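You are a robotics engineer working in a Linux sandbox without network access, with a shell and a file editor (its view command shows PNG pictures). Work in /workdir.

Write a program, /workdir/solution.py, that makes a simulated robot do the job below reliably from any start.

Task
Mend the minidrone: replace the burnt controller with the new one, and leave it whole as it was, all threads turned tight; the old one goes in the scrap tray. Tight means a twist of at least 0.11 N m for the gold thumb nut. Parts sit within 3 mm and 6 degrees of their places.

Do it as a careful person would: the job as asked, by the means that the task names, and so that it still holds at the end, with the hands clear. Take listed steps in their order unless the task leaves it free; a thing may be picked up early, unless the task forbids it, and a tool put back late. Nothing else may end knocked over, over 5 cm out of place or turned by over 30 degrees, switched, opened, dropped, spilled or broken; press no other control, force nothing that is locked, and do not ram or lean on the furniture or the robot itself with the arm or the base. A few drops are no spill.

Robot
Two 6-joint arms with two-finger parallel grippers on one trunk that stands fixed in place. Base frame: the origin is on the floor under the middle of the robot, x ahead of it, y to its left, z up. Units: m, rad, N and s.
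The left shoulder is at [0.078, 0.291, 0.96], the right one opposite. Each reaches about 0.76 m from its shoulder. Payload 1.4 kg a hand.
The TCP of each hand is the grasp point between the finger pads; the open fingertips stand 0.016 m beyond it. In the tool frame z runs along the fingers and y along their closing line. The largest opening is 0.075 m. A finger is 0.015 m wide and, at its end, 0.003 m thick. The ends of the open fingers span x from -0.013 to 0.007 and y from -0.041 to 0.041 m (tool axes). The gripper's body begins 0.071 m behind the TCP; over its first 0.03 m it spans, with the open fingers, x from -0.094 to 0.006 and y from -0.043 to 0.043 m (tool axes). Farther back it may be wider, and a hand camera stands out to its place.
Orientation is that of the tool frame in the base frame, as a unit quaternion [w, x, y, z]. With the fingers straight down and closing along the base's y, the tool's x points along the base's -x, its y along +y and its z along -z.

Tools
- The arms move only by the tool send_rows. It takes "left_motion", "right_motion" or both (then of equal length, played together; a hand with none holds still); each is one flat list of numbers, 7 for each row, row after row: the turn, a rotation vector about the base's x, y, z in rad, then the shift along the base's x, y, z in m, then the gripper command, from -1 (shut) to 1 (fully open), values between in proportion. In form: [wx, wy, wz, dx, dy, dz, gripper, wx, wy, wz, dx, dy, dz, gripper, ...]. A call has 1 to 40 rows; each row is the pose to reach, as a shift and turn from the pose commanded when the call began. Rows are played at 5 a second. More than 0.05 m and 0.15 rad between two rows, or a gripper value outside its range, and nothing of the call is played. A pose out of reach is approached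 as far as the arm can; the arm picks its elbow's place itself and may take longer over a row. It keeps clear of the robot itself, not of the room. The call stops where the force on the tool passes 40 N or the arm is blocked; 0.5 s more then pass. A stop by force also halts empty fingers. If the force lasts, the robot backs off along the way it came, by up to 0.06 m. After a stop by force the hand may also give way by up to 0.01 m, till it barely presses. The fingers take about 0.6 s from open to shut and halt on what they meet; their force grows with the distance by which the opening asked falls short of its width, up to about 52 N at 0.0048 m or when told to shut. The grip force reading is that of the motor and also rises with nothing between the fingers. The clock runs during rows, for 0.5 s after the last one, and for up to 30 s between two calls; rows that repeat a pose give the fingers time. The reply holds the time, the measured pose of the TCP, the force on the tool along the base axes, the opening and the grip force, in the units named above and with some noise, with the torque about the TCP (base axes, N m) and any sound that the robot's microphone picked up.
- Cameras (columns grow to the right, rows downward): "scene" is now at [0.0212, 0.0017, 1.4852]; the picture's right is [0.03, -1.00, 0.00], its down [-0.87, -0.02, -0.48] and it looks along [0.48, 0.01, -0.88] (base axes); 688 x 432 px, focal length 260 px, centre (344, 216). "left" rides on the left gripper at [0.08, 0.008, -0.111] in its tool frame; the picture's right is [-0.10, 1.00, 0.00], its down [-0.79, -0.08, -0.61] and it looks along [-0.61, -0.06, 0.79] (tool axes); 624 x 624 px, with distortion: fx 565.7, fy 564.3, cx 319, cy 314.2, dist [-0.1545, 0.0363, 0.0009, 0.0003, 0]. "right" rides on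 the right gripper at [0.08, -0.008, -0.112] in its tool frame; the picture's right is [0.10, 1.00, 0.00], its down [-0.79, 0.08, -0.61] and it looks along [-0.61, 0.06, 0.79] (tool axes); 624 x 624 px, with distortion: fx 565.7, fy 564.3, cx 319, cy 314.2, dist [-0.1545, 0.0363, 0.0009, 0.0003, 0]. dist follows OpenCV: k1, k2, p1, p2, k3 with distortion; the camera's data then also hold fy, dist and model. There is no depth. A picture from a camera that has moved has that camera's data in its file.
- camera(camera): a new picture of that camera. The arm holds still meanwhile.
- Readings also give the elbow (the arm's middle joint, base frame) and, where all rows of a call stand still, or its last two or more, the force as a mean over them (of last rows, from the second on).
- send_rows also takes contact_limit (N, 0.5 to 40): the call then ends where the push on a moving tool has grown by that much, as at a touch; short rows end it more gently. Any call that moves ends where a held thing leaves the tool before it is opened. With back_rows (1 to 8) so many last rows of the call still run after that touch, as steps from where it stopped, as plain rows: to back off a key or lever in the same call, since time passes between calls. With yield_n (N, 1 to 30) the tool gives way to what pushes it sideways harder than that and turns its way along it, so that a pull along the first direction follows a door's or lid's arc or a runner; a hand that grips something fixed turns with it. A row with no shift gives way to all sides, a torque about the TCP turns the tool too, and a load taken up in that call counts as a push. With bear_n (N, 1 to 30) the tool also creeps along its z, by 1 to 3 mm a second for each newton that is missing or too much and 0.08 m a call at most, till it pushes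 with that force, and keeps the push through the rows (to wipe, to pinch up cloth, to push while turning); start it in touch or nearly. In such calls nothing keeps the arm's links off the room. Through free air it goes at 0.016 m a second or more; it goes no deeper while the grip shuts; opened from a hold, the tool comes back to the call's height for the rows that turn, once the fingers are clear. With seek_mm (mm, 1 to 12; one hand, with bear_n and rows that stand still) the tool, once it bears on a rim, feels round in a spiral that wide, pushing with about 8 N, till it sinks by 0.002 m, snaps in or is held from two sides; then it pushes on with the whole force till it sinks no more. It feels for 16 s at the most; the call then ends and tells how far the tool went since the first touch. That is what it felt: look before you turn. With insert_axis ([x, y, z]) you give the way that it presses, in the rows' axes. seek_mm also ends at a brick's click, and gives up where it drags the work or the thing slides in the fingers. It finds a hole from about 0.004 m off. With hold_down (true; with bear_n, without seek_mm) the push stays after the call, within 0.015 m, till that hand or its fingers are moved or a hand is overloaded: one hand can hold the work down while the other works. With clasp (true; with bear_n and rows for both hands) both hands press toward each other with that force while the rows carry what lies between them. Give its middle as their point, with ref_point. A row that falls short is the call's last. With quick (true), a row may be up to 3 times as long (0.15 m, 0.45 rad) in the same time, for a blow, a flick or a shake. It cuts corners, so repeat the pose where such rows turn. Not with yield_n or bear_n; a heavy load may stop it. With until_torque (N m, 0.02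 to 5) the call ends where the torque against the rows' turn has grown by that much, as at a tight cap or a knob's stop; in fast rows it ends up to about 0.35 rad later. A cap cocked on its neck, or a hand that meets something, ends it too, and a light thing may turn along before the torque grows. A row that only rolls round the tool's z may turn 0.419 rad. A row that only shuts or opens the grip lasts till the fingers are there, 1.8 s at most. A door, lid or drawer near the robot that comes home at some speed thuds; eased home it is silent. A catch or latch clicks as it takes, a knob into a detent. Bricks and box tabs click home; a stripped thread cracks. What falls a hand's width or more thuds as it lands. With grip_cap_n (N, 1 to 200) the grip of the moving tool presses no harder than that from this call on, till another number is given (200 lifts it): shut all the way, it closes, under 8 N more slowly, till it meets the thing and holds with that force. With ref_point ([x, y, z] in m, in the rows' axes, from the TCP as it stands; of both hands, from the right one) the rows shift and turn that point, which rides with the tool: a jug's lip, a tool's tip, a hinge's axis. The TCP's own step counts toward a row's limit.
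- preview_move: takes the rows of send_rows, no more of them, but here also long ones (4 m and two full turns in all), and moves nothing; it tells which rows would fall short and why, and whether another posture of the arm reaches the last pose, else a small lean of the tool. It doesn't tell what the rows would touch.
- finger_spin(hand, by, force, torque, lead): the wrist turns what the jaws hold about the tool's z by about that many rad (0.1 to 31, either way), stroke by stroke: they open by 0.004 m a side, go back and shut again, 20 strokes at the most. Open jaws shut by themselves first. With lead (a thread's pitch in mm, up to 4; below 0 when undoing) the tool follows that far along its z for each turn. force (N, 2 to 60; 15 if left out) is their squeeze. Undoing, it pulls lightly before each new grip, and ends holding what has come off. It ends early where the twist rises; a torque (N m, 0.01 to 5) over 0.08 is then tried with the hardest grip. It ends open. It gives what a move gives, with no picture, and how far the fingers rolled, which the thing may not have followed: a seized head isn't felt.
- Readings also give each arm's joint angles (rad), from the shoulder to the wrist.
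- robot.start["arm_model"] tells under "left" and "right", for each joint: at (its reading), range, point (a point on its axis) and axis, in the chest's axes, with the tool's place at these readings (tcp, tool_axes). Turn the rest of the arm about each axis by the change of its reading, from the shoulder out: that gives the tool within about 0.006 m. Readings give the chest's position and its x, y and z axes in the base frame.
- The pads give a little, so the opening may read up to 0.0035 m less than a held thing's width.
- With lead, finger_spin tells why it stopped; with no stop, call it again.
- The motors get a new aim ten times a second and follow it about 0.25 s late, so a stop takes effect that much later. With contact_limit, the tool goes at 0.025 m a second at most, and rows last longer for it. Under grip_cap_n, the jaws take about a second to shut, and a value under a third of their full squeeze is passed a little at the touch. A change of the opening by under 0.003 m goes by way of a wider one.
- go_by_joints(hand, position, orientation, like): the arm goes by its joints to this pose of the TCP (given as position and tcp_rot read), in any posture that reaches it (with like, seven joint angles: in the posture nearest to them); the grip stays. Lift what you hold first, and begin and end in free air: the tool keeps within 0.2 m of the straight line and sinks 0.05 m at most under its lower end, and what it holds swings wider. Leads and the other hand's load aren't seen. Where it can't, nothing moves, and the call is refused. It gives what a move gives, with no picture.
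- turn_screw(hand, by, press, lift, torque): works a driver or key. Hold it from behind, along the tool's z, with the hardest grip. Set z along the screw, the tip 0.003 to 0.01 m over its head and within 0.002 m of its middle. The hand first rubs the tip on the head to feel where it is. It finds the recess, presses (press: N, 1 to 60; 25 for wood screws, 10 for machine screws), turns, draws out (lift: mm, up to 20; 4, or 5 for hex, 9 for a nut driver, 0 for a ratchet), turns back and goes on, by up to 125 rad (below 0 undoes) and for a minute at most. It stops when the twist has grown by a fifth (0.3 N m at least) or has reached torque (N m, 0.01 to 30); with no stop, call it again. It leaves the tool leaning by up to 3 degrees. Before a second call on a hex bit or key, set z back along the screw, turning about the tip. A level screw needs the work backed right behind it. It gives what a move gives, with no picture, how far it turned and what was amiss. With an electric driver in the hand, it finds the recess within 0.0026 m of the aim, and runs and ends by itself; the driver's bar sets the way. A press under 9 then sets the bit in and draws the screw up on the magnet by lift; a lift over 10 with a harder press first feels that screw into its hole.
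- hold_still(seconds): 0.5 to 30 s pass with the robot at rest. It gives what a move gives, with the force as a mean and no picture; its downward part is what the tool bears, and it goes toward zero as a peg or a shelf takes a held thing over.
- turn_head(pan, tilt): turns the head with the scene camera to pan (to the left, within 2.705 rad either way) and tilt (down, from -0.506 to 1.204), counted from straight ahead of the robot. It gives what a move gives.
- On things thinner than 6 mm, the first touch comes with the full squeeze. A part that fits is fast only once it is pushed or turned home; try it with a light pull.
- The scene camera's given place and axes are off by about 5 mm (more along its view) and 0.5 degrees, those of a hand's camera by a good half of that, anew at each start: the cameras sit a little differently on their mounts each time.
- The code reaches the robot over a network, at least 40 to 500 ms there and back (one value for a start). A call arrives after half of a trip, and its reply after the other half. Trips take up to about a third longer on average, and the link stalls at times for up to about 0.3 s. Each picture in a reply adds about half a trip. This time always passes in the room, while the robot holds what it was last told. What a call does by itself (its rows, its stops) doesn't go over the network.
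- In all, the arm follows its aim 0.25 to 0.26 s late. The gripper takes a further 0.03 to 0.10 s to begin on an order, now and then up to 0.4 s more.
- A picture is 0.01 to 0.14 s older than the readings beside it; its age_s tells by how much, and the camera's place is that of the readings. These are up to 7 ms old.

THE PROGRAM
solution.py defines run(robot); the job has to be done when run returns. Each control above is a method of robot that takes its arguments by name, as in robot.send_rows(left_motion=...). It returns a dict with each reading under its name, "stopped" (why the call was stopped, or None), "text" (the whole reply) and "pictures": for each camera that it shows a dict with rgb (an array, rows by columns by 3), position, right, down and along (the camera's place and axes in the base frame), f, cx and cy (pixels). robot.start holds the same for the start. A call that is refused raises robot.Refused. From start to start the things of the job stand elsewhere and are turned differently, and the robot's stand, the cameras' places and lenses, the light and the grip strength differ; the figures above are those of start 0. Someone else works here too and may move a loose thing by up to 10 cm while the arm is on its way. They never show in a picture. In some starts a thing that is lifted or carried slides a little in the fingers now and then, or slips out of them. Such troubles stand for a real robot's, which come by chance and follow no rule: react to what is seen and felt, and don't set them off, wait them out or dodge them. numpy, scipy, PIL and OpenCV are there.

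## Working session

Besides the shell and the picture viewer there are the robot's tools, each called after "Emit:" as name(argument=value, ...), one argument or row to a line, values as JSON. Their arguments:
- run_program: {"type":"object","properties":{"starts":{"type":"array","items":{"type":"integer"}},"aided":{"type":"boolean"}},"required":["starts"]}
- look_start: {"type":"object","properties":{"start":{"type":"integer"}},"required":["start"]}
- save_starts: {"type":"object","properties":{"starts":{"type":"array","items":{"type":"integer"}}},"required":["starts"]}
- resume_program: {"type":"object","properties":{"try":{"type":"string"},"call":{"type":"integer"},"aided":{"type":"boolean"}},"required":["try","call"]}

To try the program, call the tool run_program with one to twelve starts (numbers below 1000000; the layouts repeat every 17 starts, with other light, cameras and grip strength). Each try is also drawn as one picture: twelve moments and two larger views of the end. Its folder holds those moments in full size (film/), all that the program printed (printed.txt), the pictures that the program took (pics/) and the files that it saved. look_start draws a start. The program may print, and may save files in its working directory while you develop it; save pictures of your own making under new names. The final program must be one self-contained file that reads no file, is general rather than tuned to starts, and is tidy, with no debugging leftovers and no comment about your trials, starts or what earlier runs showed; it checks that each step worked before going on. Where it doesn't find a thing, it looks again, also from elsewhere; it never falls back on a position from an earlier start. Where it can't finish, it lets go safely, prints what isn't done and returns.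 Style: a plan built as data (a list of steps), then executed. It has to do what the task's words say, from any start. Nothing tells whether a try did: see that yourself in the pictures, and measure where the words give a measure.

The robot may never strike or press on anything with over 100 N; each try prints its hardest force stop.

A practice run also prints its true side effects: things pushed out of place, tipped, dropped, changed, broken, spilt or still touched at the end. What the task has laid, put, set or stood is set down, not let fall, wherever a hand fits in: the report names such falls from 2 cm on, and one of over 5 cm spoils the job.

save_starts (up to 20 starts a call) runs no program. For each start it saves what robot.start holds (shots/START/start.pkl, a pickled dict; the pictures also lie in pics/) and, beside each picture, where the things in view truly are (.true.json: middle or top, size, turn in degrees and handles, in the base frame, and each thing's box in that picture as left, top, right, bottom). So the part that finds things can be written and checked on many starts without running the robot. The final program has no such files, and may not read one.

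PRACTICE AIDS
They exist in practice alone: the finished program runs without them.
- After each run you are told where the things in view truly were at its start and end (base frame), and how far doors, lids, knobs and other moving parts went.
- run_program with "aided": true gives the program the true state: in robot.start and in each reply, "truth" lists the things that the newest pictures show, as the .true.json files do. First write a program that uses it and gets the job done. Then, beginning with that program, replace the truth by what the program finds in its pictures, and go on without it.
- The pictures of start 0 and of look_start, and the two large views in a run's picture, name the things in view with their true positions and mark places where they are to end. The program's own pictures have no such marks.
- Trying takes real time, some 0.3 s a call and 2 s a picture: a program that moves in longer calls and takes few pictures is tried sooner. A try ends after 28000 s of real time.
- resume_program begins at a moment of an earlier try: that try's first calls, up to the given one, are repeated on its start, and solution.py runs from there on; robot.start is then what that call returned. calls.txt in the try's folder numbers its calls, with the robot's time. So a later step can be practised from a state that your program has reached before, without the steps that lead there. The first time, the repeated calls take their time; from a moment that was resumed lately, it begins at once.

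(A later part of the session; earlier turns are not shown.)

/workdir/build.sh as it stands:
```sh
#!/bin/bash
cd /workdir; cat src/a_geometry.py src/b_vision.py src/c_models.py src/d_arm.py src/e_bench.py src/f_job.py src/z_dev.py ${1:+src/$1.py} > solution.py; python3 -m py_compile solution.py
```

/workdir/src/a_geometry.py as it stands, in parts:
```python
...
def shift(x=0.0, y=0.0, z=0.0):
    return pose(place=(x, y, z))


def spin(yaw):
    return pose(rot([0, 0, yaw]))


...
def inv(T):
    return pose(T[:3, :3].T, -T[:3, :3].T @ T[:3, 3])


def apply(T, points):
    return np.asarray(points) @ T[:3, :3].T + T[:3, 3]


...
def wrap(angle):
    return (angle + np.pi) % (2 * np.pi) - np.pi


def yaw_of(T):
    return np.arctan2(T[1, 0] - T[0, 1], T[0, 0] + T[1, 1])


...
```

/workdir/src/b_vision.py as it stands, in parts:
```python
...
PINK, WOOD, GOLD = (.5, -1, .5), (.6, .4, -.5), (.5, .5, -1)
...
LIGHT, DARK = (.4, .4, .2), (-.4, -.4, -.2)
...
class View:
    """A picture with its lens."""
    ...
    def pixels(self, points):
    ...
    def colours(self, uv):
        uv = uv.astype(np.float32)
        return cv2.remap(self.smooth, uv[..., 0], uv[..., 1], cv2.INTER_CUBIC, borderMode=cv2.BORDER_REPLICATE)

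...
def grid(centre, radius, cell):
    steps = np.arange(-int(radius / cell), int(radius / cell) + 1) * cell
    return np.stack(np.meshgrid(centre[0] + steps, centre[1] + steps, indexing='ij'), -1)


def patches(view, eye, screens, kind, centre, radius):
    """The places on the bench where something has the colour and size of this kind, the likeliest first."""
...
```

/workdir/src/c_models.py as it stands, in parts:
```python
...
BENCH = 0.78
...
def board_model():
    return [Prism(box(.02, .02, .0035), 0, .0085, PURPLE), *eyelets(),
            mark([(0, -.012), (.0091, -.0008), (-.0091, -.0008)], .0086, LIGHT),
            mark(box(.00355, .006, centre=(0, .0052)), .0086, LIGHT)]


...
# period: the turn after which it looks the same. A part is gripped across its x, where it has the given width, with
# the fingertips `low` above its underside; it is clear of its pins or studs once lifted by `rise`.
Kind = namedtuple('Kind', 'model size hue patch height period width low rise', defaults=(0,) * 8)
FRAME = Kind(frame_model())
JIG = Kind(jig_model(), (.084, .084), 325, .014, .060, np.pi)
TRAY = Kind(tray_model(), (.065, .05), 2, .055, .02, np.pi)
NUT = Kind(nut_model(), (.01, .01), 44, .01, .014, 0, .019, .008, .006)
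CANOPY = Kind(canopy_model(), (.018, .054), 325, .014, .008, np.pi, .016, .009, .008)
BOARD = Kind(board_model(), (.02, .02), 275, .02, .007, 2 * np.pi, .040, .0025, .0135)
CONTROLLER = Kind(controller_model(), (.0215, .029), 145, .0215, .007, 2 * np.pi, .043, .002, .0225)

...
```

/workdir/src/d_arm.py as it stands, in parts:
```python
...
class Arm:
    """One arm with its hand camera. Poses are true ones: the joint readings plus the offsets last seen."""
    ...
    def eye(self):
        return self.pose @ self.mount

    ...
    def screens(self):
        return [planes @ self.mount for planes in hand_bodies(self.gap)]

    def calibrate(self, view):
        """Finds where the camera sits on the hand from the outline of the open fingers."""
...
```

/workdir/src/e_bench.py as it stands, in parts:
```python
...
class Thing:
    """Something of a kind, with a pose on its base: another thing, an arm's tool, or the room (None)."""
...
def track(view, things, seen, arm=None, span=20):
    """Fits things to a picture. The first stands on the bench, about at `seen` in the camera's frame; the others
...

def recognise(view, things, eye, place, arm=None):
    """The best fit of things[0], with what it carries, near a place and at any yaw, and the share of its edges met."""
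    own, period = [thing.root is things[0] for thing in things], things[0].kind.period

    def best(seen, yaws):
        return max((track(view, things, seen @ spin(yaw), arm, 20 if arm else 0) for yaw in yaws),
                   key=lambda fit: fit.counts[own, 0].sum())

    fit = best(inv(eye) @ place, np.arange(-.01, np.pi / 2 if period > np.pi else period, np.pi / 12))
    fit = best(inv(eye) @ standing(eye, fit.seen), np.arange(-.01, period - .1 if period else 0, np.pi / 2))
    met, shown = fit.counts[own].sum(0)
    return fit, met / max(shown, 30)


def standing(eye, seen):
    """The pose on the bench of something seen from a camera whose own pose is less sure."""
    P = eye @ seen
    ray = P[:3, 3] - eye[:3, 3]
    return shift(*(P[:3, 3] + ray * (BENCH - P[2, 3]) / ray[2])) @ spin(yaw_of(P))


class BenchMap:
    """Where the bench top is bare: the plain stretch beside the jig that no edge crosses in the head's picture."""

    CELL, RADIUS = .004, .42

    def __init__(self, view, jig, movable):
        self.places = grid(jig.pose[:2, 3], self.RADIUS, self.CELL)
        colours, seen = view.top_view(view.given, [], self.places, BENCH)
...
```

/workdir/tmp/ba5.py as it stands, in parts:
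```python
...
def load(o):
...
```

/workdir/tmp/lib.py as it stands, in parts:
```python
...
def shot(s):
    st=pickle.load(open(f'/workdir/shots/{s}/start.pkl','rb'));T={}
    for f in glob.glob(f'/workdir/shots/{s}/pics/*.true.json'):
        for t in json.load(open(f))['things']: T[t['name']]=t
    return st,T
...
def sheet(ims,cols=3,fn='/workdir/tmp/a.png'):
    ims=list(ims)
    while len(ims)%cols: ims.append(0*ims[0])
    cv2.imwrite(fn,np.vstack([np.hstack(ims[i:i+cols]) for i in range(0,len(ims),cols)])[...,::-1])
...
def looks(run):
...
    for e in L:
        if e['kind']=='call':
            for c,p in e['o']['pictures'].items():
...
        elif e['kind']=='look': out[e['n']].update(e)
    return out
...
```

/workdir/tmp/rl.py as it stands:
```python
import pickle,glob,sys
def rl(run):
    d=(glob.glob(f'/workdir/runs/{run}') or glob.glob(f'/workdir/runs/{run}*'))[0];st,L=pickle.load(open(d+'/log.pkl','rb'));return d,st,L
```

```bash
cd /workdir; cat src/f_job.py
```

```text
# ------------------------------------------------------------------- the job

TILTS = (.22, .32, .42)
GRIP_FORCE, NUT_FORCE = 25, 30
LOOSE_RISE = .0042                                           # from here on a nut may come off its stud
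PULL = .008                                                  # aimed this much too high, the soft arm pulls lightly


def grasp(kind, yaw, tilt):
    """The tool's pose in a part's frame."""
    height = kind.low + .004 * np.cos(tilt) + .007 * np.sin(tilt)
    return shift(z=height) @ hand_turn(yaw, tilt) @ shift(.0015, 0, -.012)


def gape(kind):
    return kind.width + .015


def outline(thing_kind, G=None):
    """Points that a part covers on the bench, or that the open fingers cover in the grasp G."""
    if G is None:
        return np.c_[box(*thing_kind.size), np.zeros(4)].tolist() + [[x, y, 0] for x, y in
                                                                     grid((0, 0), 1, .5).reshape(-1, 2) * thing_kind.size]
    return apply(G, [[x, side * (gape(thing_kind) / 2 + .003), .016] for x in (-.008, .006) for side in (-1, 1)])


class Job:
    def __init__(self, robot):
        self.robot = robot
        self.arms = [Arm(robot, side) for side in ('right', 'left')]
        self.jig = Thing('jig', JIG, play=FIXED)
        self.frame = Thing('frame', FRAME, self.jig, play=SEATED)
        self.tray = Thing('scrap tray', TRAY)
        self.things = [self.jig, self.frame, self.tray, Thing('new controller', CONTROLLER),
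                       Thing('burnt controller', CONTROLLER, self.frame, shift(z=.0265), SEATED),
                       Thing('flight board', BOARD, self.frame, shift(z=.0355), SEATED),
                       Thing('canopy', CANOPY, self.frame, shift(z=.052), SEATED),
                       Thing('first nut', NUT, self.frame, shift(0, -STUD_Y, .054), THREADED),
                       Thing('second nut', NUT, self.frame, shift(0, STUD_Y, .054), THREADED)]
        self.named = {thing.name: thing for thing in self.things}
        self.bench = None

    # ---- seeing

    def family(self, root, arm=None):
        """A thing on the bench with what it carries, and what the arm holds."""
        return [root] + [thing for thing in self.things if thing is not root and thing.root in (root, arm)]

    def accept(self, arm, things, fit):
        """Takes over what a fit tells about the things and about the arm."""
        for thing, local, count in zip(things, fit.locals, fit.counts):
            thing.met, thing.shown = count
            if thing.share > .2 and thing is not things[0]:
                thing.local = local
        if things[0] is not self.jig:
            things[0].local = level(arm.eye @ fit.seen, BENCH)
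        trace_look(self, arm, things, fit)
        arm.anchor(things[0].pose @ inv(fit.seen))

    def picture(self, arm):
        view = arm.picture()
        if arm.gap > WIDE - .001 and len(arm.finger_views) < 3:
            arm.calibrate(view)
        return view

    def look(self, arm, root, span=20):
        """Measures where the hand is with respect to a thing on the bench."""
        view, things = self.picture(arm), self.family(root, arm)
        for span in sorted({span, 90}):
            fit = track(view, things, inv(arm.eye) @ root.pose, arm, span)
            met, shown = fit.counts[[thing.root is root for thing in things]].sum(0)
            if met > max(.4 * shown, 15):
                return self.accept(arm, things, fit)
            trace('weak look', span, met, shown)
        raise Trouble('the %s is not where it was' % root.name)

    def places_like(self, thing, view, eye, screens, centre, radius):
        """Places in a picture that have the thing's colour and are not taken by its twin or by the drone."""
        taken = [(other.pose[:2, 3], other.kind.size[0] * 1.2) for other in self.things if other is not thing
                 and (other.kind is thing.kind or other is self.jig) and not isinstance(other.root, Arm)]
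        return [place for place in patches(view, eye, screens, thing.kind, centre, radius)
                if all(np.abs(place[:2, 3] - middle).max() > half for middle, half in taken)]

    def glance(self, thing, view):
        """Sets the thing where the head's picture shows it, and tells whether it does so clearly."""
        guesses = []
        for place in self.places_like(thing, view, view.given, [], np.array([.5, 0]), .45):
            fit, share = recognise(view, self.family(thing), view.given, place)
            guesses.append(place)
            if share > .5:
                thing.local = standing(view.given, fit.seen)
                return True
        thing.local = guesses[0] if guesses else thing.local
        return False

    def overview(self, pan=0., tilt=1.):
        for arm in self.arms:
            arm.rest()
        self.robot.turn_head(pan=pan, tilt=tilt)
        return View(self.robot.camera(camera='scene')['pictures']['scene'])

    def viewpoint(self, place, arms, heading=None):
        """An arm and a pose from which its camera looks at a place."""
        for tilt in (.2, .35, .5):
            for arm in arms:
                bearing = arm.chain.bearing(place)
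                for yaw in [heading] * (heading is not None) + [bearing + turn for turn in (0, .8, -.8, 1.5, -1.5)]:
                    T = shift(*place[:2, 3], TRAVEL + .01) @ spin(yaw) @ shift(-.01 - .2 * tilt) @ hand_turn(0, tilt)
                    if arm.reaches(T):
                        return arm, T
        return None, None

    def find(self, thing, arms=None):
        """Finds a thing on the bench with a hand's camera: where it was last, then round about, then farther."""
        def places():
            last = thing.pose
            yield last
            yield from (shift(.08 * np.cos(angle), .08 * np.sin(angle)) @ last for angle in np.arange(4) * np.pi / 2)
            view = self.overview()
            yield from self.places_like(thing, view, view.given, [], last[:2, 3], .4)

        for place in places():
            near = sorted(self.arms, key=lambda arm: np.linalg.norm(arm.pose[:2, 3] - place[:2, 3]))
            arm, T = self.viewpoint(place, arms or near, thing.heading)
            if arm is None:
                continue
            if thing is not self.jig:
                self.meet(arm)
            self.go(arm, T, None if self.held(arm) else WIDE)
            view, things = self.picture(arm), self.family(thing, arm)
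            for spot in self.places_like(thing, view, arm.eye, arm.screens(), place[:2, 3], .15) + [place]:
                fit, share = recognise(view, things, arm.eye, spot @ spin(yaw_of(thing.pose)), arm)
                trace('find', thing.name, mm(spot[:2, 3] - place[:2, 3]), round(share, 2))
                if share > .45:
                    return self.accept(arm, things, fit)
        raise Trouble('the %s is not to be seen' % thing.name)

    # ---- choosing

    def held(self, arm):
        return next((thing for thing in self.things if thing.base is arm), None)

    def clearance(self, part):
        """A function that gives how far points are from the bench's edge and from all things but the part."""
        free = self.bench.bare.copy()
        for thing in self.things:
            if thing.base is None and thing is not part:
                free &= ~self.bench.covered(thing, .012 if thing.kind.width else 0)
        distance = cv2.distanceTransform(np.pad(free, 1).astype(np.uint8), cv2.DIST_L2, 5) * self.bench.CELL

        def least(points):
            cells = np.round((np.array(points)[:, :2] - self.bench.places[0, 0]) / self.bench.CELL).astype(int) + 1
            return distance[tuple(np.clip(cells, 0, len(distance) - 1).T)].min()
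        return least

    def bare_places(self, part):
        """Poses on the bench with room for the part and the fingers, the handiest first."""
        least, here, found = self.clearance(part), part.pose, []
        fingers = [outline(part.kind, grasp(part.kind, yaw, 0)) for yaw in self.yaws(part)]
        points = np.concatenate([outline(part.kind), *fingers])
        for place in grid(self.jig.pose[:2, 3], .3, .015).reshape(-1, 2):
            if least([place]) > .03:
                for turn in np.arange(-3, 5) * np.pi / 4:
                    P = shift(*place, BENCH) @ spin(yaw_of(here) + turn)
                    room = least(apply(P, points))
                    if room > .012:
                        away = np.linalg.norm(place - (here[:2, 3] + self.jig.pose[:2, 3]) / 2)
                        found.append((away + .025 * abs(turn) - 2 * min(room, .022), P))
        return [P for _, P in sorted(found, key=lambda entry: entry[0])]

    def yaws(self, part):
        return np.arange(8) * np.pi / 4 if part.kind is NUT else (np.pi / 2, -np.pi / 2)

    def works(self, arm, T):
        return arm.reaches(T) and arm.reaches(raised(T))

    def grasps(self, part, P, arms=None, tilts=TILTS):
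        """The arms and grasps that can take the part at P, the best first."""
        least, found = self.clearance(part), []
        for arm in arms or self.arms:
            for tilt in tilts:
                for yaw in self.yaws(part):
                    G = grasp(part.kind, yaw, tilt)
                    cramped = max(0, .01 - least(apply(P, outline(part.kind, G)))) if P[2, 3] < BENCH + .005 else 0
                    if self.works(arm, P @ G):
                        away = np.linalg.norm(arm.chain.points[0, :2] - P[:2, 3])
                        found.append((tilt + 100 * cramped + .05 * abs(arm.chain.roll(P @ G)) + away, arm, G))
        return [entry[1:] for entry in sorted(found, key=lambda entry: entry[0])]

    def route(self, part, P, goals):
        """An arm, a grasp and a goal such that the part gets there from P in one go."""
        for arm, G in self.grasps(part, P):
            for goal in goals:
                if self.works(arm, goal @ G):
                    return arm, G, goal
        return None

    def stroke(self, nut):
        """The arm, its tilt, and the least and greatest yaw of the longest turn that it can give a nut on its stud."""
        P, best = level(self.frame.pose @ nut.seat, BENCH + nut.seat[2, 3]), (0,)
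        for arm in self.arms:
            turns = arm.chain.bearing(P) - yaw_of(P) + np.arange(-18, 19) * .1
            for tilt in (.26, .34, .42, .5):
                good = turns[[self.works(arm, P @ grasp(NUT, yaw, tilt)) for yaw in turns]]
                for run in np.split(good, np.nonzero(np.diff(good) > .15)[0] + 1) if len(good) else []:
                    worth = np.ptp(run) - 2 * tilt - np.linalg.norm(arm.chain.points[0, :2] - P[:2, 3]) + 2
                    best = max(best, (worth, arm, tilt, run[0], run[-1]), key=lambda entry: entry[0])
        if not best[0]:
            raise Trouble('no arm can turn the %s' % nut.name)
        trace('stroke', best[1].side, np.round(best[2:], 2))
        return best[1:]

    # ---- handling

    def go(self, arm, T, opening=None):
        for other in self.arms:
            if other is not arm:
                other.rest()
        arm.travel(T, opening)

    def servo(self, arm, root, goal, tolerance, opening=None, tries=5):
        """Comes to rest at goal(), which is measured anew with each look."""
        for _ in range(tries):
            arm.settle(goal(), opening)
            self.look(arm, root)
            miss = difference(arm.pose, goal())
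            trace('servo', mm(miss))
            if np.linalg.norm(miss * [1, 1, .5, .02, .02, .03]) < tolerance:
                return

    def straddle(self, arm, part, G):
        """Brings the open fingers to both sides of a part, to the grasp G."""
        root, start = part.root, yaw_of(part.pose)

        def goal():
            P = part.pose
            return P @ spin(0 if part.kind.period else start - yaw_of(P)) @ G

        self.meet(arm)
        clear = max(piece.top for piece in part.kind.model) - part.kind.low + .003
        self.go(arm, up(goal(), clear + .03), WIDE)
        self.look(arm, root, 60)
        self.servo(arm, root, lambda: up(goal(), clear), .0018, gape(part.kind))
        arm.move(goal())
        for _ in range(4):
            self.look(arm, root)
            miss = difference(arm.pose, goal())
            trace('straddle', mm(miss))
            if np.linalg.norm(miss[:2]) < .0025 and abs(miss[2]) < .0013:
                return
            arm.settle(goal(), run_up=.004)
        raise Trouble('the fingers do not get round the %s' % part.name)

    def close(self, arm, part):
        """Shuts the fingers on a part, which centres it between them."""
        local = inv(arm.pose) @ part.pose
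        arm.grip(0., grip_cap_n=NUT_FORCE if part.kind is NUT else GRIP_FORCE)
        trace('gap', arm.gap)
        if not -.003 < arm.gap - part.kind.width < .0015:
            raise Trouble('the fingers have not got the %s' % part.name)
        local[1, 3] = 0
        part.base, part.local, part.play = arm, local, HELD

    def pick(self, arm, part, G):
        root = part.root
        self.straddle(arm, part, G)
        self.close(arm, part)
        arm.move(up(arm.pose, part.kind.rise + .008 if root is self.jig else .015))
        if root is self.jig:
            self.look(arm, root)

    def fetch(self, part, goals):
        """Takes a part so that the hand can bring it to one of goals(), by way of the bench if need be."""
        for _ in range(4):
            if isinstance(part.base, Arm):
                for goal in goals():
                    if self.works(part.base, goal @ inv(part.local)):
                        return goal
                self.put_aside(part)
            if part.base is None:
                self.find(part)
            choices = goals()
            way = self.route(part, part.pose, choices)
            stopovers = iter([] if way else self.bare_places(part)[:600])
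            while not way:
                stopover = next(stopovers, None)
                if stopover is None:
                    raise Trouble('no arm can move the %s' % part.name)
                way = self.route(part, part.pose, [stopover])
                way = way if way and self.route(part, stopover, choices) else None
            arm, G, goal = way
            trace('route', part.name, arm.side, mm((inv(self.jig.pose) @ goal)[:3, 3], 0), round(yaw_of(goal), 2), round(heading_of(part.pose @ G), 2))
            self.pick(arm, part, G)
            if any(goal is choice for choice in choices):
                return goal
            self.set_down(part, goal)
        raise Trouble('the %s does not get into a hand' % part.name)

    def put_aside(self, part):
        arm = part.base
        for place in self.bare_places(part):
            if self.works(arm, place @ inv(part.local)):
                return self.set_down(part, place)
        raise Trouble('there is no room for the %s' % part.name)

    def press(self, arm, goal, depths):
        """Lowers the hand toward goal and beyond, until something bears it. Gives how far above goal that is."""
        trail = arm.pose[2, 3] - arm.chain.pose(arm.aim + arm.offsets)[2, 3]
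        for depth in depths:
            arm.move(up(goal, -depth))
            height = arm.pose[2, 3] - goal[2, 3]
            trace('press', mm(depth), mm(height), mm(trail))
            if height + depth - trail > .003:
                arm.move(arm.pose)
                return height
        raise Trouble('nothing is felt under the hand')

    def let_go(self, part, base, play):
        arm = part.base
        arm.grip(gape(part.kind))
        part.heading = heading_of(arm.pose)
        part.hand_to(base, play)
        arm.move(up(arm.pose, .03), .008)
        return arm

    def set_down(self, part, place):
        arm, goal = part.base, place @ inv(part.local)
        self.go(arm, up(goal, .02))
        self.press(arm, goal, (-.008, -.003, .002, .007, .012, .017))
        self.let_go(part, None, LYING)
        part.local = level(part.local, BENCH)
        self.look(arm, part, 60)

    def sweep(self, arm, P, start, end, tilt, step=.38):
        """Commands that turn the hand about a nut at P."""
        count = int(abs(end - start) / step) + 3
        speeds = np.minimum(1, .4 * np.minimum(np.arange(count) + 1, count - np.arange(count)))
        path = [arm.aim]
        for yaw in start + (end - start) * np.cumsum(speeds) / speeds.sum():
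            path.append(arm.angles(P @ grasp(NUT, yaw, tilt), path[-1]))
        return arm.ahead(path[1:])

    def wind(self, arm, nut, start, end, tilt):
        """One stroke: shuts the fingers, turns, opens them and turns back."""
        P, here = level(nut.pose, nut.pose[2, 3]), arm.command
        arm.bias += .5 * (arm.aim - arm.q)
        there, back = self.sweep(arm, P, start, end, tilt), self.sweep(arm, P, end, start, tilt)
        arm.play([here] + there + [there[-1]] * 2 + back, [0.] * (len(there) + 2) + [gape(NUT)] * (len(back) + 1),
                 quick=True, grip_cap_n=NUT_FORCE)
        self.look(arm, self.jig)
        trace('wind', mm(self.rise(nut), 2), mm(difference(arm.pose, nut.pose @ grasp(NUT, start, tilt))[:3]))

    def rise(self, part):
        return (inv(self.frame.pose @ part.seat) @ part.pose)[2, 3]

    def turn_back(self, arm, P, start, end, tilt):
        arm.play([arm.command] + self.sweep(arm, P, start, end, tilt), gape(NUT), quick=True)
        self.look(arm, self.jig)

    # ---- the steps of the plan

    def survey(self):
        for pan, tilt in ((0., 1.), (.4, .9), (-.4, .9)):
            view = self.overview(pan, tilt)
            if self.glance(self.jig, view):
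                break
        else:
            raise Trouble('the drone is not to be seen')
        loose = [self.tray, self.named['new controller']]
        for thing in loose:
            thing.local = self.jig.pose
            self.glance(thing, view)
        self.bench = BenchMap(view, self.jig, loose)

    def meet(self, arm):
        """Lets an arm see the drone from above before it first goes near it."""
        if not arm.anchors:
            self.find(self.jig, [arm])

    def unscrew(self, nut):
        if nut.base is not self.frame:
            return
        self.meet(self.stroke(nut)[0])
        arm, tilt, start, end = self.stroke(nut)
        self.straddle(arm, nut, grasp(NUT, start, tilt))
        for _ in range(int(60 / (end - start))):
            if self.rise(nut) < LOOSE_RISE:
                self.wind(arm, nut, start, end, tilt)
                continue
            P, threaded = level(nut.pose, nut.pose[2, 3]), nut.local
            self.close(arm, nut)
            try:
                lift = arm.ahead(arm.line(up(P @ grasp(NUT, start, tilt), PULL), .004))
                arm.play(lift + self.sweep(arm, up(P, PULL), start, end, tilt), quick=True)
                self.frame.play = LOOSE
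                self.look(arm, self.jig)
            finally:
                self.frame.play = SEATED
                free = self.rise(nut) > NUT.rise + .0008
                trace('pulled', mm(self.rise(nut)), mm(self.frame.local[:3, 3]))
                if not free:
                    nut.base, nut.local, nut.play = self.frame, threaded, THREADED
            if free:
                return arm.move(up(arm.pose, .012))
            arm.move(P @ grasp(NUT, end, tilt))
            self.turn_back(arm, P, end, start, tilt)
        raise Trouble('the %s does not come off' % nut.name)

    def set_aside(self, part):
        if part.base is not None:
            self.set_down(part, self.fetch(part, lambda: self.bare_places(part)))

    def read_arrow(self, board):
        """The flight board's arrow tells which way round the boards sit in the frame."""
        arm, T = self.viewpoint(board.pose, sorted(self.arms, key=lambda arm: -abs(arm.pose[1, 3] - arm.home[1, 3])), heading_of(self.busy().pose))
        self.go(arm, T, WIDE)
        self.look(arm, self.jig, 60)
        met, board.seat = board.met, board.seat @ spin(np.pi)
        self.look(arm, self.jig)
        trace('arrow', met, board.met)
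        if board.met < met:
            board.seat = board.seat @ spin(np.pi)
        old = self.named['burnt controller']
        board.local = board.seat
        old.local = old.seat = self.named['new controller'].seat = level(board.seat, old.seat[2, 3])

    def busy(self):
        return max(self.arms, key=lambda arm: abs(arm.pose[1, 3] - arm.home[1, 3]))

    def scrap(self, part):
        if not isinstance(part.base, Arm):
            self.find(self.tray)
        goal = self.fetch(part, lambda: [self.tray.pose @ shift(z=.004) @ spin(turn * np.pi / 4) for turn in (2, 6, 0, 4, 1, 3, 5, 7)])
        arm, inside = part.base, inv(self.tray.pose) @ goal
        self.go(arm, up(goal @ inv(part.local), .07))
        self.look(arm, self.tray, 90)
        goal = self.tray.pose @ inside @ inv(part.local)
        arm.move(up(goal, .015), .012)
        self.press(arm, goal, (-.003, .002, .007, .012))
        self.let_go(part, self.tray, LOOSE)
        self.look(arm, self.tray, 60)
        trace('in the tray', mm(part.local[:3, 3]), part.share)

    def offer(self, part):
        """Lowers a held part over its pins or studs. Gives how far above its seat it has come to rest."""
        arm = part.base

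        def goal():
            return self.frame.pose @ part.seat @ inv(part.local)

        self.go(arm, up(goal(), part.kind.rise + .025))
        self.look(arm, self.jig, 60)
        self.servo(arm, self.jig, lambda: up(goal(), part.kind.rise + .003), .0007, tries=6)
        deepest = .0048 if part.kind is NUT else 0
        self.press(arm, up(goal(), deepest), [-height for height in np.arange(part.kind.rise - deepest - .005, -.012, -.005)])
        self.look(arm, self.jig)
        trace('offered', mm((inv(self.frame.pose @ part.seat) @ part.pose)[:3, 3]))
        return self.rise(part)

    def fit(self, part):
        self.fetch(part, lambda: [self.frame.pose @ part.seat])
        for _ in range(4):
            if self.offer(part) < .0015:
                arm = self.let_go(part, self.frame, LOOSE)
                self.look(arm, self.jig)
                trace('seated', mm(difference(part.local, part.seat)))
                part.play = SEATED
                return
            part.base.move(up(part.base.pose, part.kind.rise + .008 - self.rise(part)))
        raise Trouble('the %s does not go home' % part.name)

    def screw_on(self, nut):
        arm, tilt, end, start = self.stroke(nut)
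        if nut.base is None:
            self.find(nut)
            arm, G = self.grasps(nut, nut.pose, [arm], [tilt])[0]
            self.pick(arm, nut, G)
        nut.local = nut.local @ spin(heading_of(inv(nut.local)) - start)
        self.offer(nut)
        trace_stop(self)

    def withdraw(self):
        for arm in self.arms:
            arm.rest()


PLAN = [('survey',),
        ('unscrew', 'first nut'), ('set_aside', 'first nut'),
        ('unscrew', 'second nut'), ('set_aside', 'second nut'),
        ('set_aside', 'canopy'),
        ('read_arrow', 'flight board'), ('set_aside', 'flight board'),
        ('scrap', 'burnt controller'),
        ('fit', 'new controller'), ('fit', 'flight board'), ('fit', 'canopy'),
        ('screw_on', 'first nut'), ('screw_on', 'second nut'),
        ('withdraw',)]
```

```bash
cd /workdir; cat tmp/lib.py tmp/v1.py tmp/resume.py; ls runs/015_start1 runs/015_start1/pics | head -60; cat shots/1/pics/000_right.true.json | head -80
```

```text
import pickle,json,glob,sys
for f in ('a_geometry','b_vision','c_models','d_arm','e_bench'): exec(open(f'/workdir/src/{f}.py').read())
np.set_printoptions(precision=3,suppress=True,linewidth=200)
exec(open('/workdir/tmp/rl.py').read())
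def shot(s):
    st=pickle.load(open(f'/workdir/shots/{s}/start.pkl','rb'));T={}
    for f in glob.glob(f'/workdir/shots/{s}/pics/*.true.json'):
        for t in json.load(open(f))['things']: T[t['name']]=t
    return st,T
def overlay(view,models,poses,screens,scale=1,text=''):
    im=cv2.resize(view.rgb.astype(np.uint8),None,fx=scale,fy=scale,interpolation=cv2.INTER_CUBIC)
    for C,(p,t,c) in zip(poses,visible_edges(view,models,poses,screens)):
        if not len(p): continue
        uv,n=view.normals(C,p,t);off,tr=view.edges(uv,n,c,3)
        for a,o,w in zip(uv,off,tr):
            cv2.circle(im,tuple(np.round((a+.5)*scale-.5).astype(int)),1,(0,255,255) if abs(o)<1 and w>.3 else (255,0,0) if w>.3 else (0,0,255),-1)
    cv2.putText(im,text,(4,14),0,.5,(255,255,0));return im
def sheet(ims,cols=3,fn='/workdir/tmp/a.png'):
    ims=list(ims)
    while len(ims)%cols: ims.append(0*ims[0])
    cv2.imwrite(fn,np.vstack([np.hstack(ims[i:i+cols]) for i in range(0,len(ims),cols)])[...,::-1])
from PIL import Image
def looks(run):
    d,st,L=rl(run);out={};files={c:sorted(glob.glob(d+f'/pics/*_{c}.png'),key=lambda f:int(f.split('/')[-1].split('_')[0]))[1:] for c in('left','right','scene')};cnt={c:0 for c in files}
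    for e in L:
        if e['kind']=='call':
            for c,p in e['o']['pictures'].items():
                out[e['n']]=dict(n=e['n'],file=files[c][cnt[c]] if cnt[c]<len(files[c]) else None,meta=p,truth=e['o'].get('truth'));cnt[c]+=1
        elif e['kind']=='look': out[e['n']].update(e)
    return out
def pic(o): return dict(o['meta'],rgb=np.array(Image.open(o['file']).convert('RGB')))
def crop(o,box=(0,0,624,624),scale=1,gain=1):
    l,t,r,b=box;im=pic(o)['rgb'][t:b,l:r];im=np.clip(im*float(gain),0,255).astype(np.uint8);im=cv2.resize(im,None,fx=scale,fy=scale,interpolation=cv2.INTER_CUBIC)
    cv2.putText(im,'%s %s'%(o.get('n'),o.get('tag')),(4,14),0,.5,(255,255,0));return im
def MODELS(): return {'jig':JIG.model,'frame':FRAME.model,'scrap tray':TRAY.model,'new controller':CONTROLLER.model,'burnt controller':CONTROLLER.model,'flight board':BOARD.model,'canopy':CANOPY.model,'first nut':NUT.model,'second nut':NUT.model}
def over(o,scale=1):
    if 'poses' not in o: return crop(o)
    M=MODELS();v=View(pic(o));C=inv(o['eye']);names=[n for n in o['poses'] if n in M]
    held={t['name']:t['local'] for t in o['state']['things'] if t['base']==o['side']}
    return overlay(v,[M[n] for n in names],[inv(o['mount'])@held[n] if n in held else C@o['poses'][n] for n in names],[p@o['mount'] for p in hand_bodies(o['gap'])],scale,'%s %s'%(o['n'],o['tag']))
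exec(open('/workdir/tmp/lib.py').read())
K=looks(sys.argv[1])
ns=[int(a) for a in sys.argv[2:]]
sheet([cv2.resize(over(K[n]) if n>0 else crop(K[-n]),(624,624)) for n in ns],min(len(ns),2) if len(ns)<5 else 3)
exec(open('/workdir/tmp/rl.py').read());import base64,zlib
d,st,L=rl(sys.argv[1]);n=int(sys.argv[2])
e=[e for e in L if e.get('n')==n and 'state' in e][-1];bench=st.pop('bench')
if e['kind']=='look':
    exec(open('/workdir/tmp/lib.py').read());a=e['state']['arms'][e['side']];a['offsets']=Chain(st,e['side']).solve(e['eye']@inv(e['mount']),a['q']+a['offsets'])-a['q']
open('/workdir/solution.py','a').write('\nRESUME = %r\n'%base64.b64encode(zlib.compress(pickle.dumps((st,e['state'],bench,n)))))
runs/015_start1:
calls.txt
film
film.png
log.pkl
pics
printed.txt
solution.py

runs/015_start1/pics:
088_right.json
088_right.png
089_right.json
089_right.png
092_right.json
092_right.png
094_right.json
094_right.png
097_right.json
097_right.png
099_right.json
099_right.png
102_right.json
102_right.png
104_right.json
104_right.png
107_right.json
107_right.png
109_right.json
109_right.png
112_right.json
112_right.png
114_right.json
114_right.png
117_right.json
117_right.png
120_right.json
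120_right.png
122_right.json
122_right.png
131_right.json
131_right.png
136_right.json
136_right.png
139_right.json
139_right.png
142_right.json
142_right.png
146_right.json
146_right.png
148_right.json
148_right.png
150_right.json
150_right.png
152_right.json
152_right.png
155_right.json
155_right.png
158_right.json
158_right.png
{"time_s": 0.0, "things": [{"name": "new controller", "centre": [0.407, -0.203, 0.784], "size": [0.051, 0.043, 0.009], "yaw": -63.0, "tilt": 0, "foot_top_z": [0.78, 0.789], "box": [222, 221, 305, 294]}, {"name": "purple flight board", "centre": [0.384, -0.04, 0.82], "size": [0.04, 0.04, 0.009], "yaw": -90.0, "tilt": 0, "foot_top_z": [0.816, 0.825], "box": [482, 235, 548, 254]}, {"name": "canopy plate", "centre": [0.384, -0.04, 0.842], "size": [0.108, 0.036, 0.02], "yaw": -90.0, "tilt": 0, "foot_top_z": [0.832, 0.852], "box": [431, 246, 600, 306]}, {"name": "gold thumb nut", "centre": [0.384, 0.002, 0.844], "size": [0.02, 0.02, 0.019], "yaw": -90.0, "tilt": 0, "foot_top_z": [0.834, 0.853], "box": [566, 275, 603, 311]}, {"name": "gold thumb nut", "centre": [0.384, -0.082, 0.844], "size": [0.02, 0.02, 0.019], "yaw": -90.0, "tilt": 0, "foot_top_z": [0.834, 0.853], "box": [440, 266, 458, 302]}, {"name": "burnt controller", "centre": [0.384, -0.036, 0.811], "size": [0.051, 0.043, 0.009], "yaw": -90.0, "tilt": 0, "foot_top_z": [0.807, 0.816], "box": [476, 227, 552, 254]}, {"name": "scrap tray", "top": [0.371, 0.132, 0.784], "size": [0.092, 0.122], "yaw": 90.0}, {"name": "scrap tray", "centre": [0.371, 0.132, 0.794], "size": [0.1, 0.13, 0.028], "yaw": -90.0, "tilt": 0, "foot_top_z": [0.78, 0.808], "box": [627, 240, 655, 329]}, {"name": "minidrone frame", "centre": [0.384, -0.04, 0.815], "size": [0.141, 0.141, 0.052], "yaw": -90.0, "tilt": 0, "foot_top_z":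 [0.789, 0.84], "box": [390, 148, 637, 355]}, {"name": "orange left-turning propeller", "centre": [0.576, -0.2, 0.783], "size": [0.101, 0.111, 0.007], "yaw": -171.0, "tilt": 0, "foot_top_z": [0.78, 0.787], "box": [215, 380, 333, 459]}, {"name": "orange right-turning propeller", "centre": [0.561, -0.342, 0.783], "size": [0.101, 0.111, 0.007], "yaw": -134.0, "tilt": 0, "foot_top_z": [0.78, 0.787], "box": [172, 395, 180, 405]}]}
```

```bash
cd /workdir; ./build.sh; echo ok; ls shots/1 shots/1/pics
```

```text
ok
shots/1:
pics
start.pkl

shots/1/pics:
000_left.json
000_left.png
000_left.true.json
000_right.json
000_right.png
000_right.true.json
000_scene.json
000_scene.png
000_scene.true.json
```

```bash
cd /workdir; cat > tmp/c1.py <<'E'
exec(open('/workdir/tmp/lib.py').read())
ims=[]
for s in range(17):
    st,T=shot(s)
    for c in ('right','left'):
        tt=[t for t in json.load(open(f'/workdir/shots/{s}/pics/000_{c}.true.json'))['things'] if t['name']=='new controller']
        if not tt: continue
        l,t,r,b=tt[0]['box'];cx,cy=(l+r)//2,(t+b)//2
        if r-l<50 or b-t<50: continue
        im=np.pad(np.asarray(st['pictures'][c]['rgb']),((70,70),(70,70),(0,0)))[cy+10:cy+130,cx+10:cx+130]
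        im=cv2.resize(im,None,fx=2.5,fy=2.5,interpolation=cv2.INTER_CUBIC);cv2.putText(im,'%d %s %d'%(s,c,tt[0]['yaw']),(4,14),0,.5,(255,255,0));ims.append(im)
print(len(ims));sheet(ims[:12],4)
K=looks('015_start1');print([(n,o.get('tag')) for n,o in K.items()][-25:])
E
python3 tmp/c1.py
```

```text
Traceback (most recent call last):
  File "/workdir/tmp/c1.py", line 8, in <module>
    l,t,r,b=tt[0]['box'];cx,cy=(l+r)//2,(t+b)//2
            ~~~~~^^^^^^^
KeyError: 'box'
```

```bash
cd /workdir; sed -i "s/if t\['name'\]=='new controller'\]/if t['name']=='new controller' and 'box' in t]/" tmp/c1.py; python3 tmp/c1.py
```

```text
15
[(122, 'down'), (124, 'gripped'), (126, 'lift1'), (128, 'lift2'), (137, 'left'), (141, 'model'), (144, 'model'), (147, 'model'), (150, 'above'), (152, 'above'), (155, 'down'), (157, 'gripped'), (159, 'lift1'), (161, 'lift2'), (169, 'left'), (173, 'model'), (176, 'model'), (179, 'model'), (182, 'above'), (184, 'above'), (186, 'above'), (189, 'down'), (191, 'gripped'), (193, 'lift1'), (195, 'lift2')]
```

View /workdir/tmp/a.png

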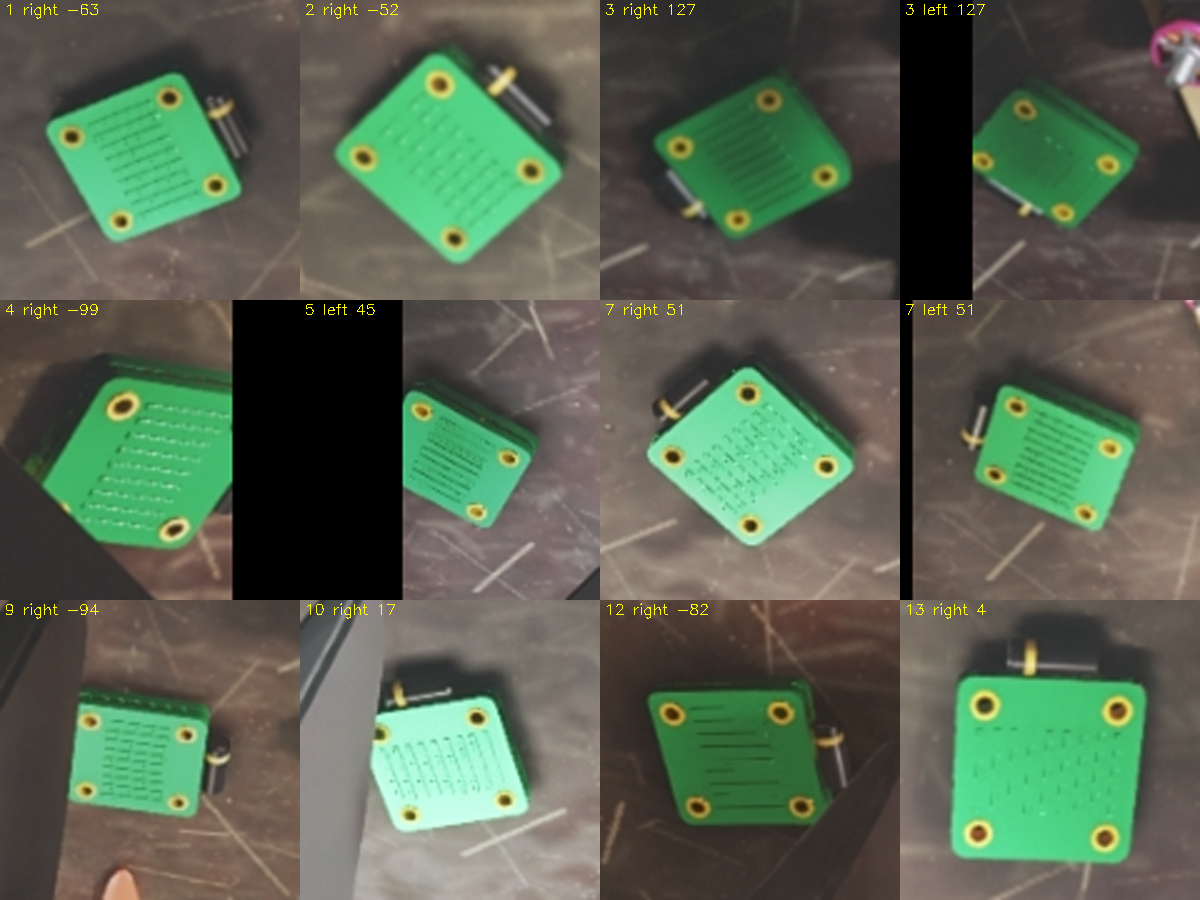

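```bash
cd /workdir; cat > tmp/c2.py <<'E'
exec(open('/workdir/tmp/lib.py').read())
class R: pass
ims=[];out=[]
for s in range(17):
    st,T=shot(s)
    for c in ('right','left'):
        tt=[t for t in json.load(open(f'/workdir/shots/{s}/pics/000_{c}.true.json'))['things'] if t['name']=='new controller' and 'box' in t]
        if not tt: continue
        l,t,r,b=tt[0]['box']
        if r-l<50 or b-t<50: continue
        r_=R();r_.start=st;arm=Arm(r_,c);v=View(st['pictures'][c]);arm.calibrate(v)
        th=Thing('n',CONTROLLER);yaw=np.radians(tt[0]['yaw']+90)
        P=shift(*tt[0]['centre'][:2],BENCH)@spin(yaw)@shift(0,-.004)
        spots=patches(v,arm.eye,arm.screens(),CONTROLLER,P[:2,3],.15)
        if not spots: print(s,c,'no patch');continue
        fit,share=recognise(v,[th],arm.eye,spots[0],arm)
        k=np.round(wrap(yaw-yaw_of(arm.eye@fit.seen))/(np.pi/2));seen=fit.seen@spin(k*np.pi/2)
        print(s,c,len(spots),np.round(spots[0][:2,3]-P[:2,3],3),round(share,2),k,fit.counts)
        out.append((s,c,seen))
        g=grid((0,0),.036,.00025)
        col=v.colours(v.pixels(apply(seen,np.dstack([g,np.full(g.shape[:2],.007)])))).clip(0,255).astype(np.uint8)
        col=np.ascontiguousarray(col.transpose(1,0,2)[::-1]);cv2.putText(col,'%d %s'%(s,c),(4,14),0,.5,(255,255,0));ims.append(col)
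pickle.dump(out,open('tmp/ctl.pkl','wb'));sheet(ims,5)
E
python3 tmp/c2.py
```

```text
1 right 1 [0.019 0.019] 0.72 -0.0 [[111. 154.]]
2 right 1 [ 0.014 -0.016] 0.77 -0.0 [[119.193 154.   ]]
3 right 1 [ 0.006 -0.001] 0.65 0.0 [[105.71 162.  ]]
3 left 2 [-0.03   0.016] 0.7 -1.0 [[ 97.014 139.   ]]
4 right 1 [-0.016 -0.004] 0.55 2.0 [[41.536 75.   ]]
5 left 1 [-0.019  0.   ] 0.89 0.0 [[103.668 116.   ]]
7 right 1 [0.002 0.011] 0.87 -1.0 [[140.666 162.   ]]
7 left 1 [0.    0.017] 0.87 -0.0 [[140.878 162.   ]]
9 right 1 [-0.039 -0.026] 0.55 -1.0 [[ 61.938 112.   ]]
10 right 1 [0.018 0.009] 0.66 0.0 [[ 80.78 123.  ]]
12 right 1 [-0.018 -0.008] 0.72 1.0 [[107.232 149.   ]]
13 right 1 [-0.008 -0.004] 0.94 0.0 [[145. 154.]]
14 right 1 [-0.007 -0.002] 0.72 -2.0 [[116.756 162.   ]]
14 left 1 [-0.019  0.006] 0.78 0.0 [[ 94.193 120.   ]]
16 right 1 [0.009 0.008] 0.84 -1.0 [[129.975 154.   ]]
```

View /workdir/tmp/a.png

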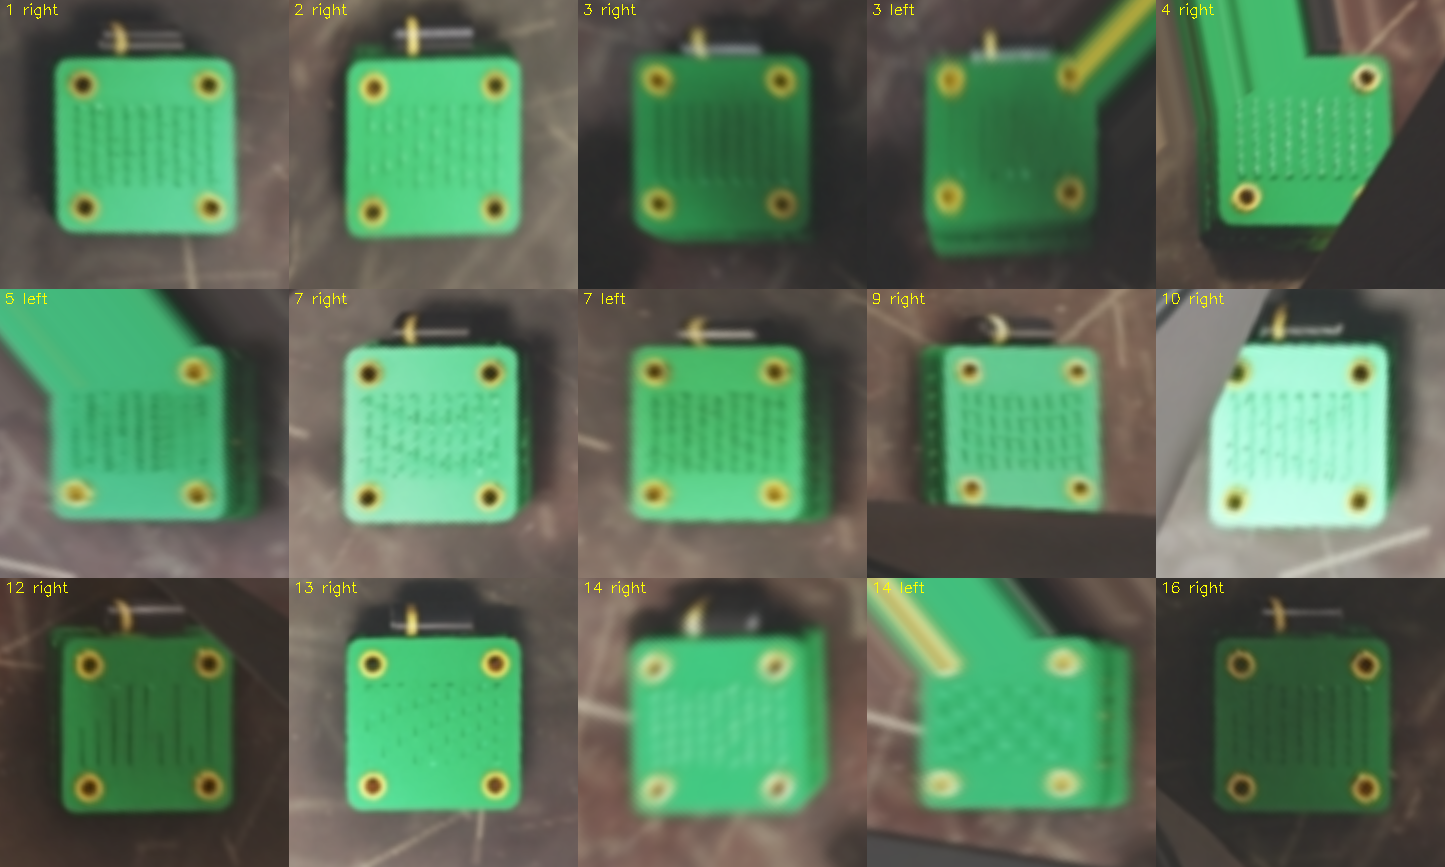

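```bash
cd /workdir; python3 - <<'E'
import re
p='src/c_models.py';s=open(p).read()
s=s.replace("""# the fingertips `low` above its underside; it is clear of its pins or studs once lifted by `rise`.
Kind = namedtuple('Kind', 'model size hue patch height period width low rise', defaults=(0,) * 8)""",
"""# the fingertips `low` above its underside; it is clear of its pins or studs once lifted by `rise`.
# A square part has a token that tells which way round it lies: a tint, points that have it and points that lack it.
Kind = namedtuple('Kind', 'model size hue patch height period width low rise token', defaults=(0,) * 9)
ARROW = (LIGHT, [(x, -.0025, .0086) for x in (-.0055, .0055)], [(x, .0025, .0086) for x in (-.0055, .0055)])
CAPACITOR_BAND = (GOLD, [(-.0053, y, .007) for y in (.0245, .026, .0275)],
                  [(x, y, .007) for x in (-.0087, -.0019) for y in (.0245, .0275)])""")
s=s.replace("BOARD = Kind(board_model(), (.02, .02), 275, .02, .007, 2 * np.pi, .040, .0025, .0135)","BOARD = Kind(board_model(), (.02, .02), 275, .02, .007, np.pi / 2, .040, .0025, .0135, ARROW)")
s=s.replace("145, .0215, .007, 2 * np.pi, .043, .002, .0225)","145, .0215, .007, np.pi / 2, .043, .002, .0225, CAPACITOR_BAND)")
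open(p,'w').write(s)
p='src/e_bench.py';s=open(p).read()
a=s.index("def recognise(");b=s.index("def standing(")
s=s[:a]+'''def recognise(view, things, eye, place, arm=None):
    """The best fit of things[0], with what it carries, near a place and at any yaw, and the share of its edges met."""
    own = [thing.root is things[0] for thing in things]
    fits = [track(view, things, inv(eye) @ place @ spin(yaw), arm, 20 if arm else 0)
            for yaw in np.arange(-.01, things[0].kind.period, np.pi / 12)]
    fit = max(fits, key=lambda fit: fit.counts[own, 0].sum())
    fit = max(fit, track(view, things, inv(eye) @ standing(eye, fit.seen), arm, 20 if arm else 0),
              key=lambda fit: fit.counts[own, 0].sum())
    met, shown = fit.counts[own].sum(0)
    return fit, met / max(shown, 30)


def way_round(view, kind, seen):
    """The quarter turn that puts a square part's token where the picture shows it; None where that is not clear."""
    tint, *spots = kind.token

    def contrast(C):
        with_tint, without = (view.colours(view.pixels(apply(C, points))[None])[0] @ tint for points in spots)
        return with_tint.mean() - without.mean()

    turns = [spin(quarter * np.pi / 2) for quarter in range(4)]
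    scores = [max(contrast(seen @ turn @ shift(x)) for x in (-.0008, 0, .0008)) for turn in turns]
    second, best = np.sort(scores)[2:]
    trace('way round', np.round(scores))
    return turns[np.argmax(scores)] if best > max(12, 2 * second) else None


'''+s[b:]
open(p,'w').write(s)
E
cat > tmp/c3.py <<'E'
exec(open('/workdir/tmp/lib.py').read())
trace=lambda *a:print('   ',*a,end='')
for s,c,seen in pickle.load(open('tmp/ctl.pkl','rb')):
    st,T=shot(s);v=View(st['pictures'][c]);r=way_round(v,CONTROLLER,seen);print(s,c,r is not None and round(yaw_of(r),2))
K=looks('015_start1')
for n in (141,144,147,150,152,155):
    o=K[n];print(o.keys());break
E
python3 tmp/c3.py
```

```text
    way round [61. -0. -1.  1.]1 right 0.0
    way round [70.  1. -0. -0.]2 right 0.0
    way round [49. -0. -0.  0.]3 right 0.0
    way round [51.  0.  0.  0.]3 left 0.0
    way round [-1.  0. 12. -0.]4 right False
    way round [-0.  1. -1.  0.]5 left False
    way round [64.  0.  0. -0.]7 right 0.0
    way round [38.  1. -0. -0.]7 left 0.0
    way round [ 7. -0.  0.  0.]9 right False
    way round [65.  0.  0. -1.]10 right 0.0
    way round [55. -1. -0.  0.]12 right 0.0
    way round [86.  0. -0.  1.]13 right 0.0
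    way round [26. -1.  2.  0.]14 right 0.0
    way round [ 0. -1.  2. -1.]14 left False
    way round [53. -0.  0.  0.]16 right 0.0
dict_keys(['n', 'file', 'meta', 'truth', 'kind', 'side', 'eye', 'mount', 'gap', 'tag', 'q', 'offsets', 'state', 'poses', 'counts'])
```

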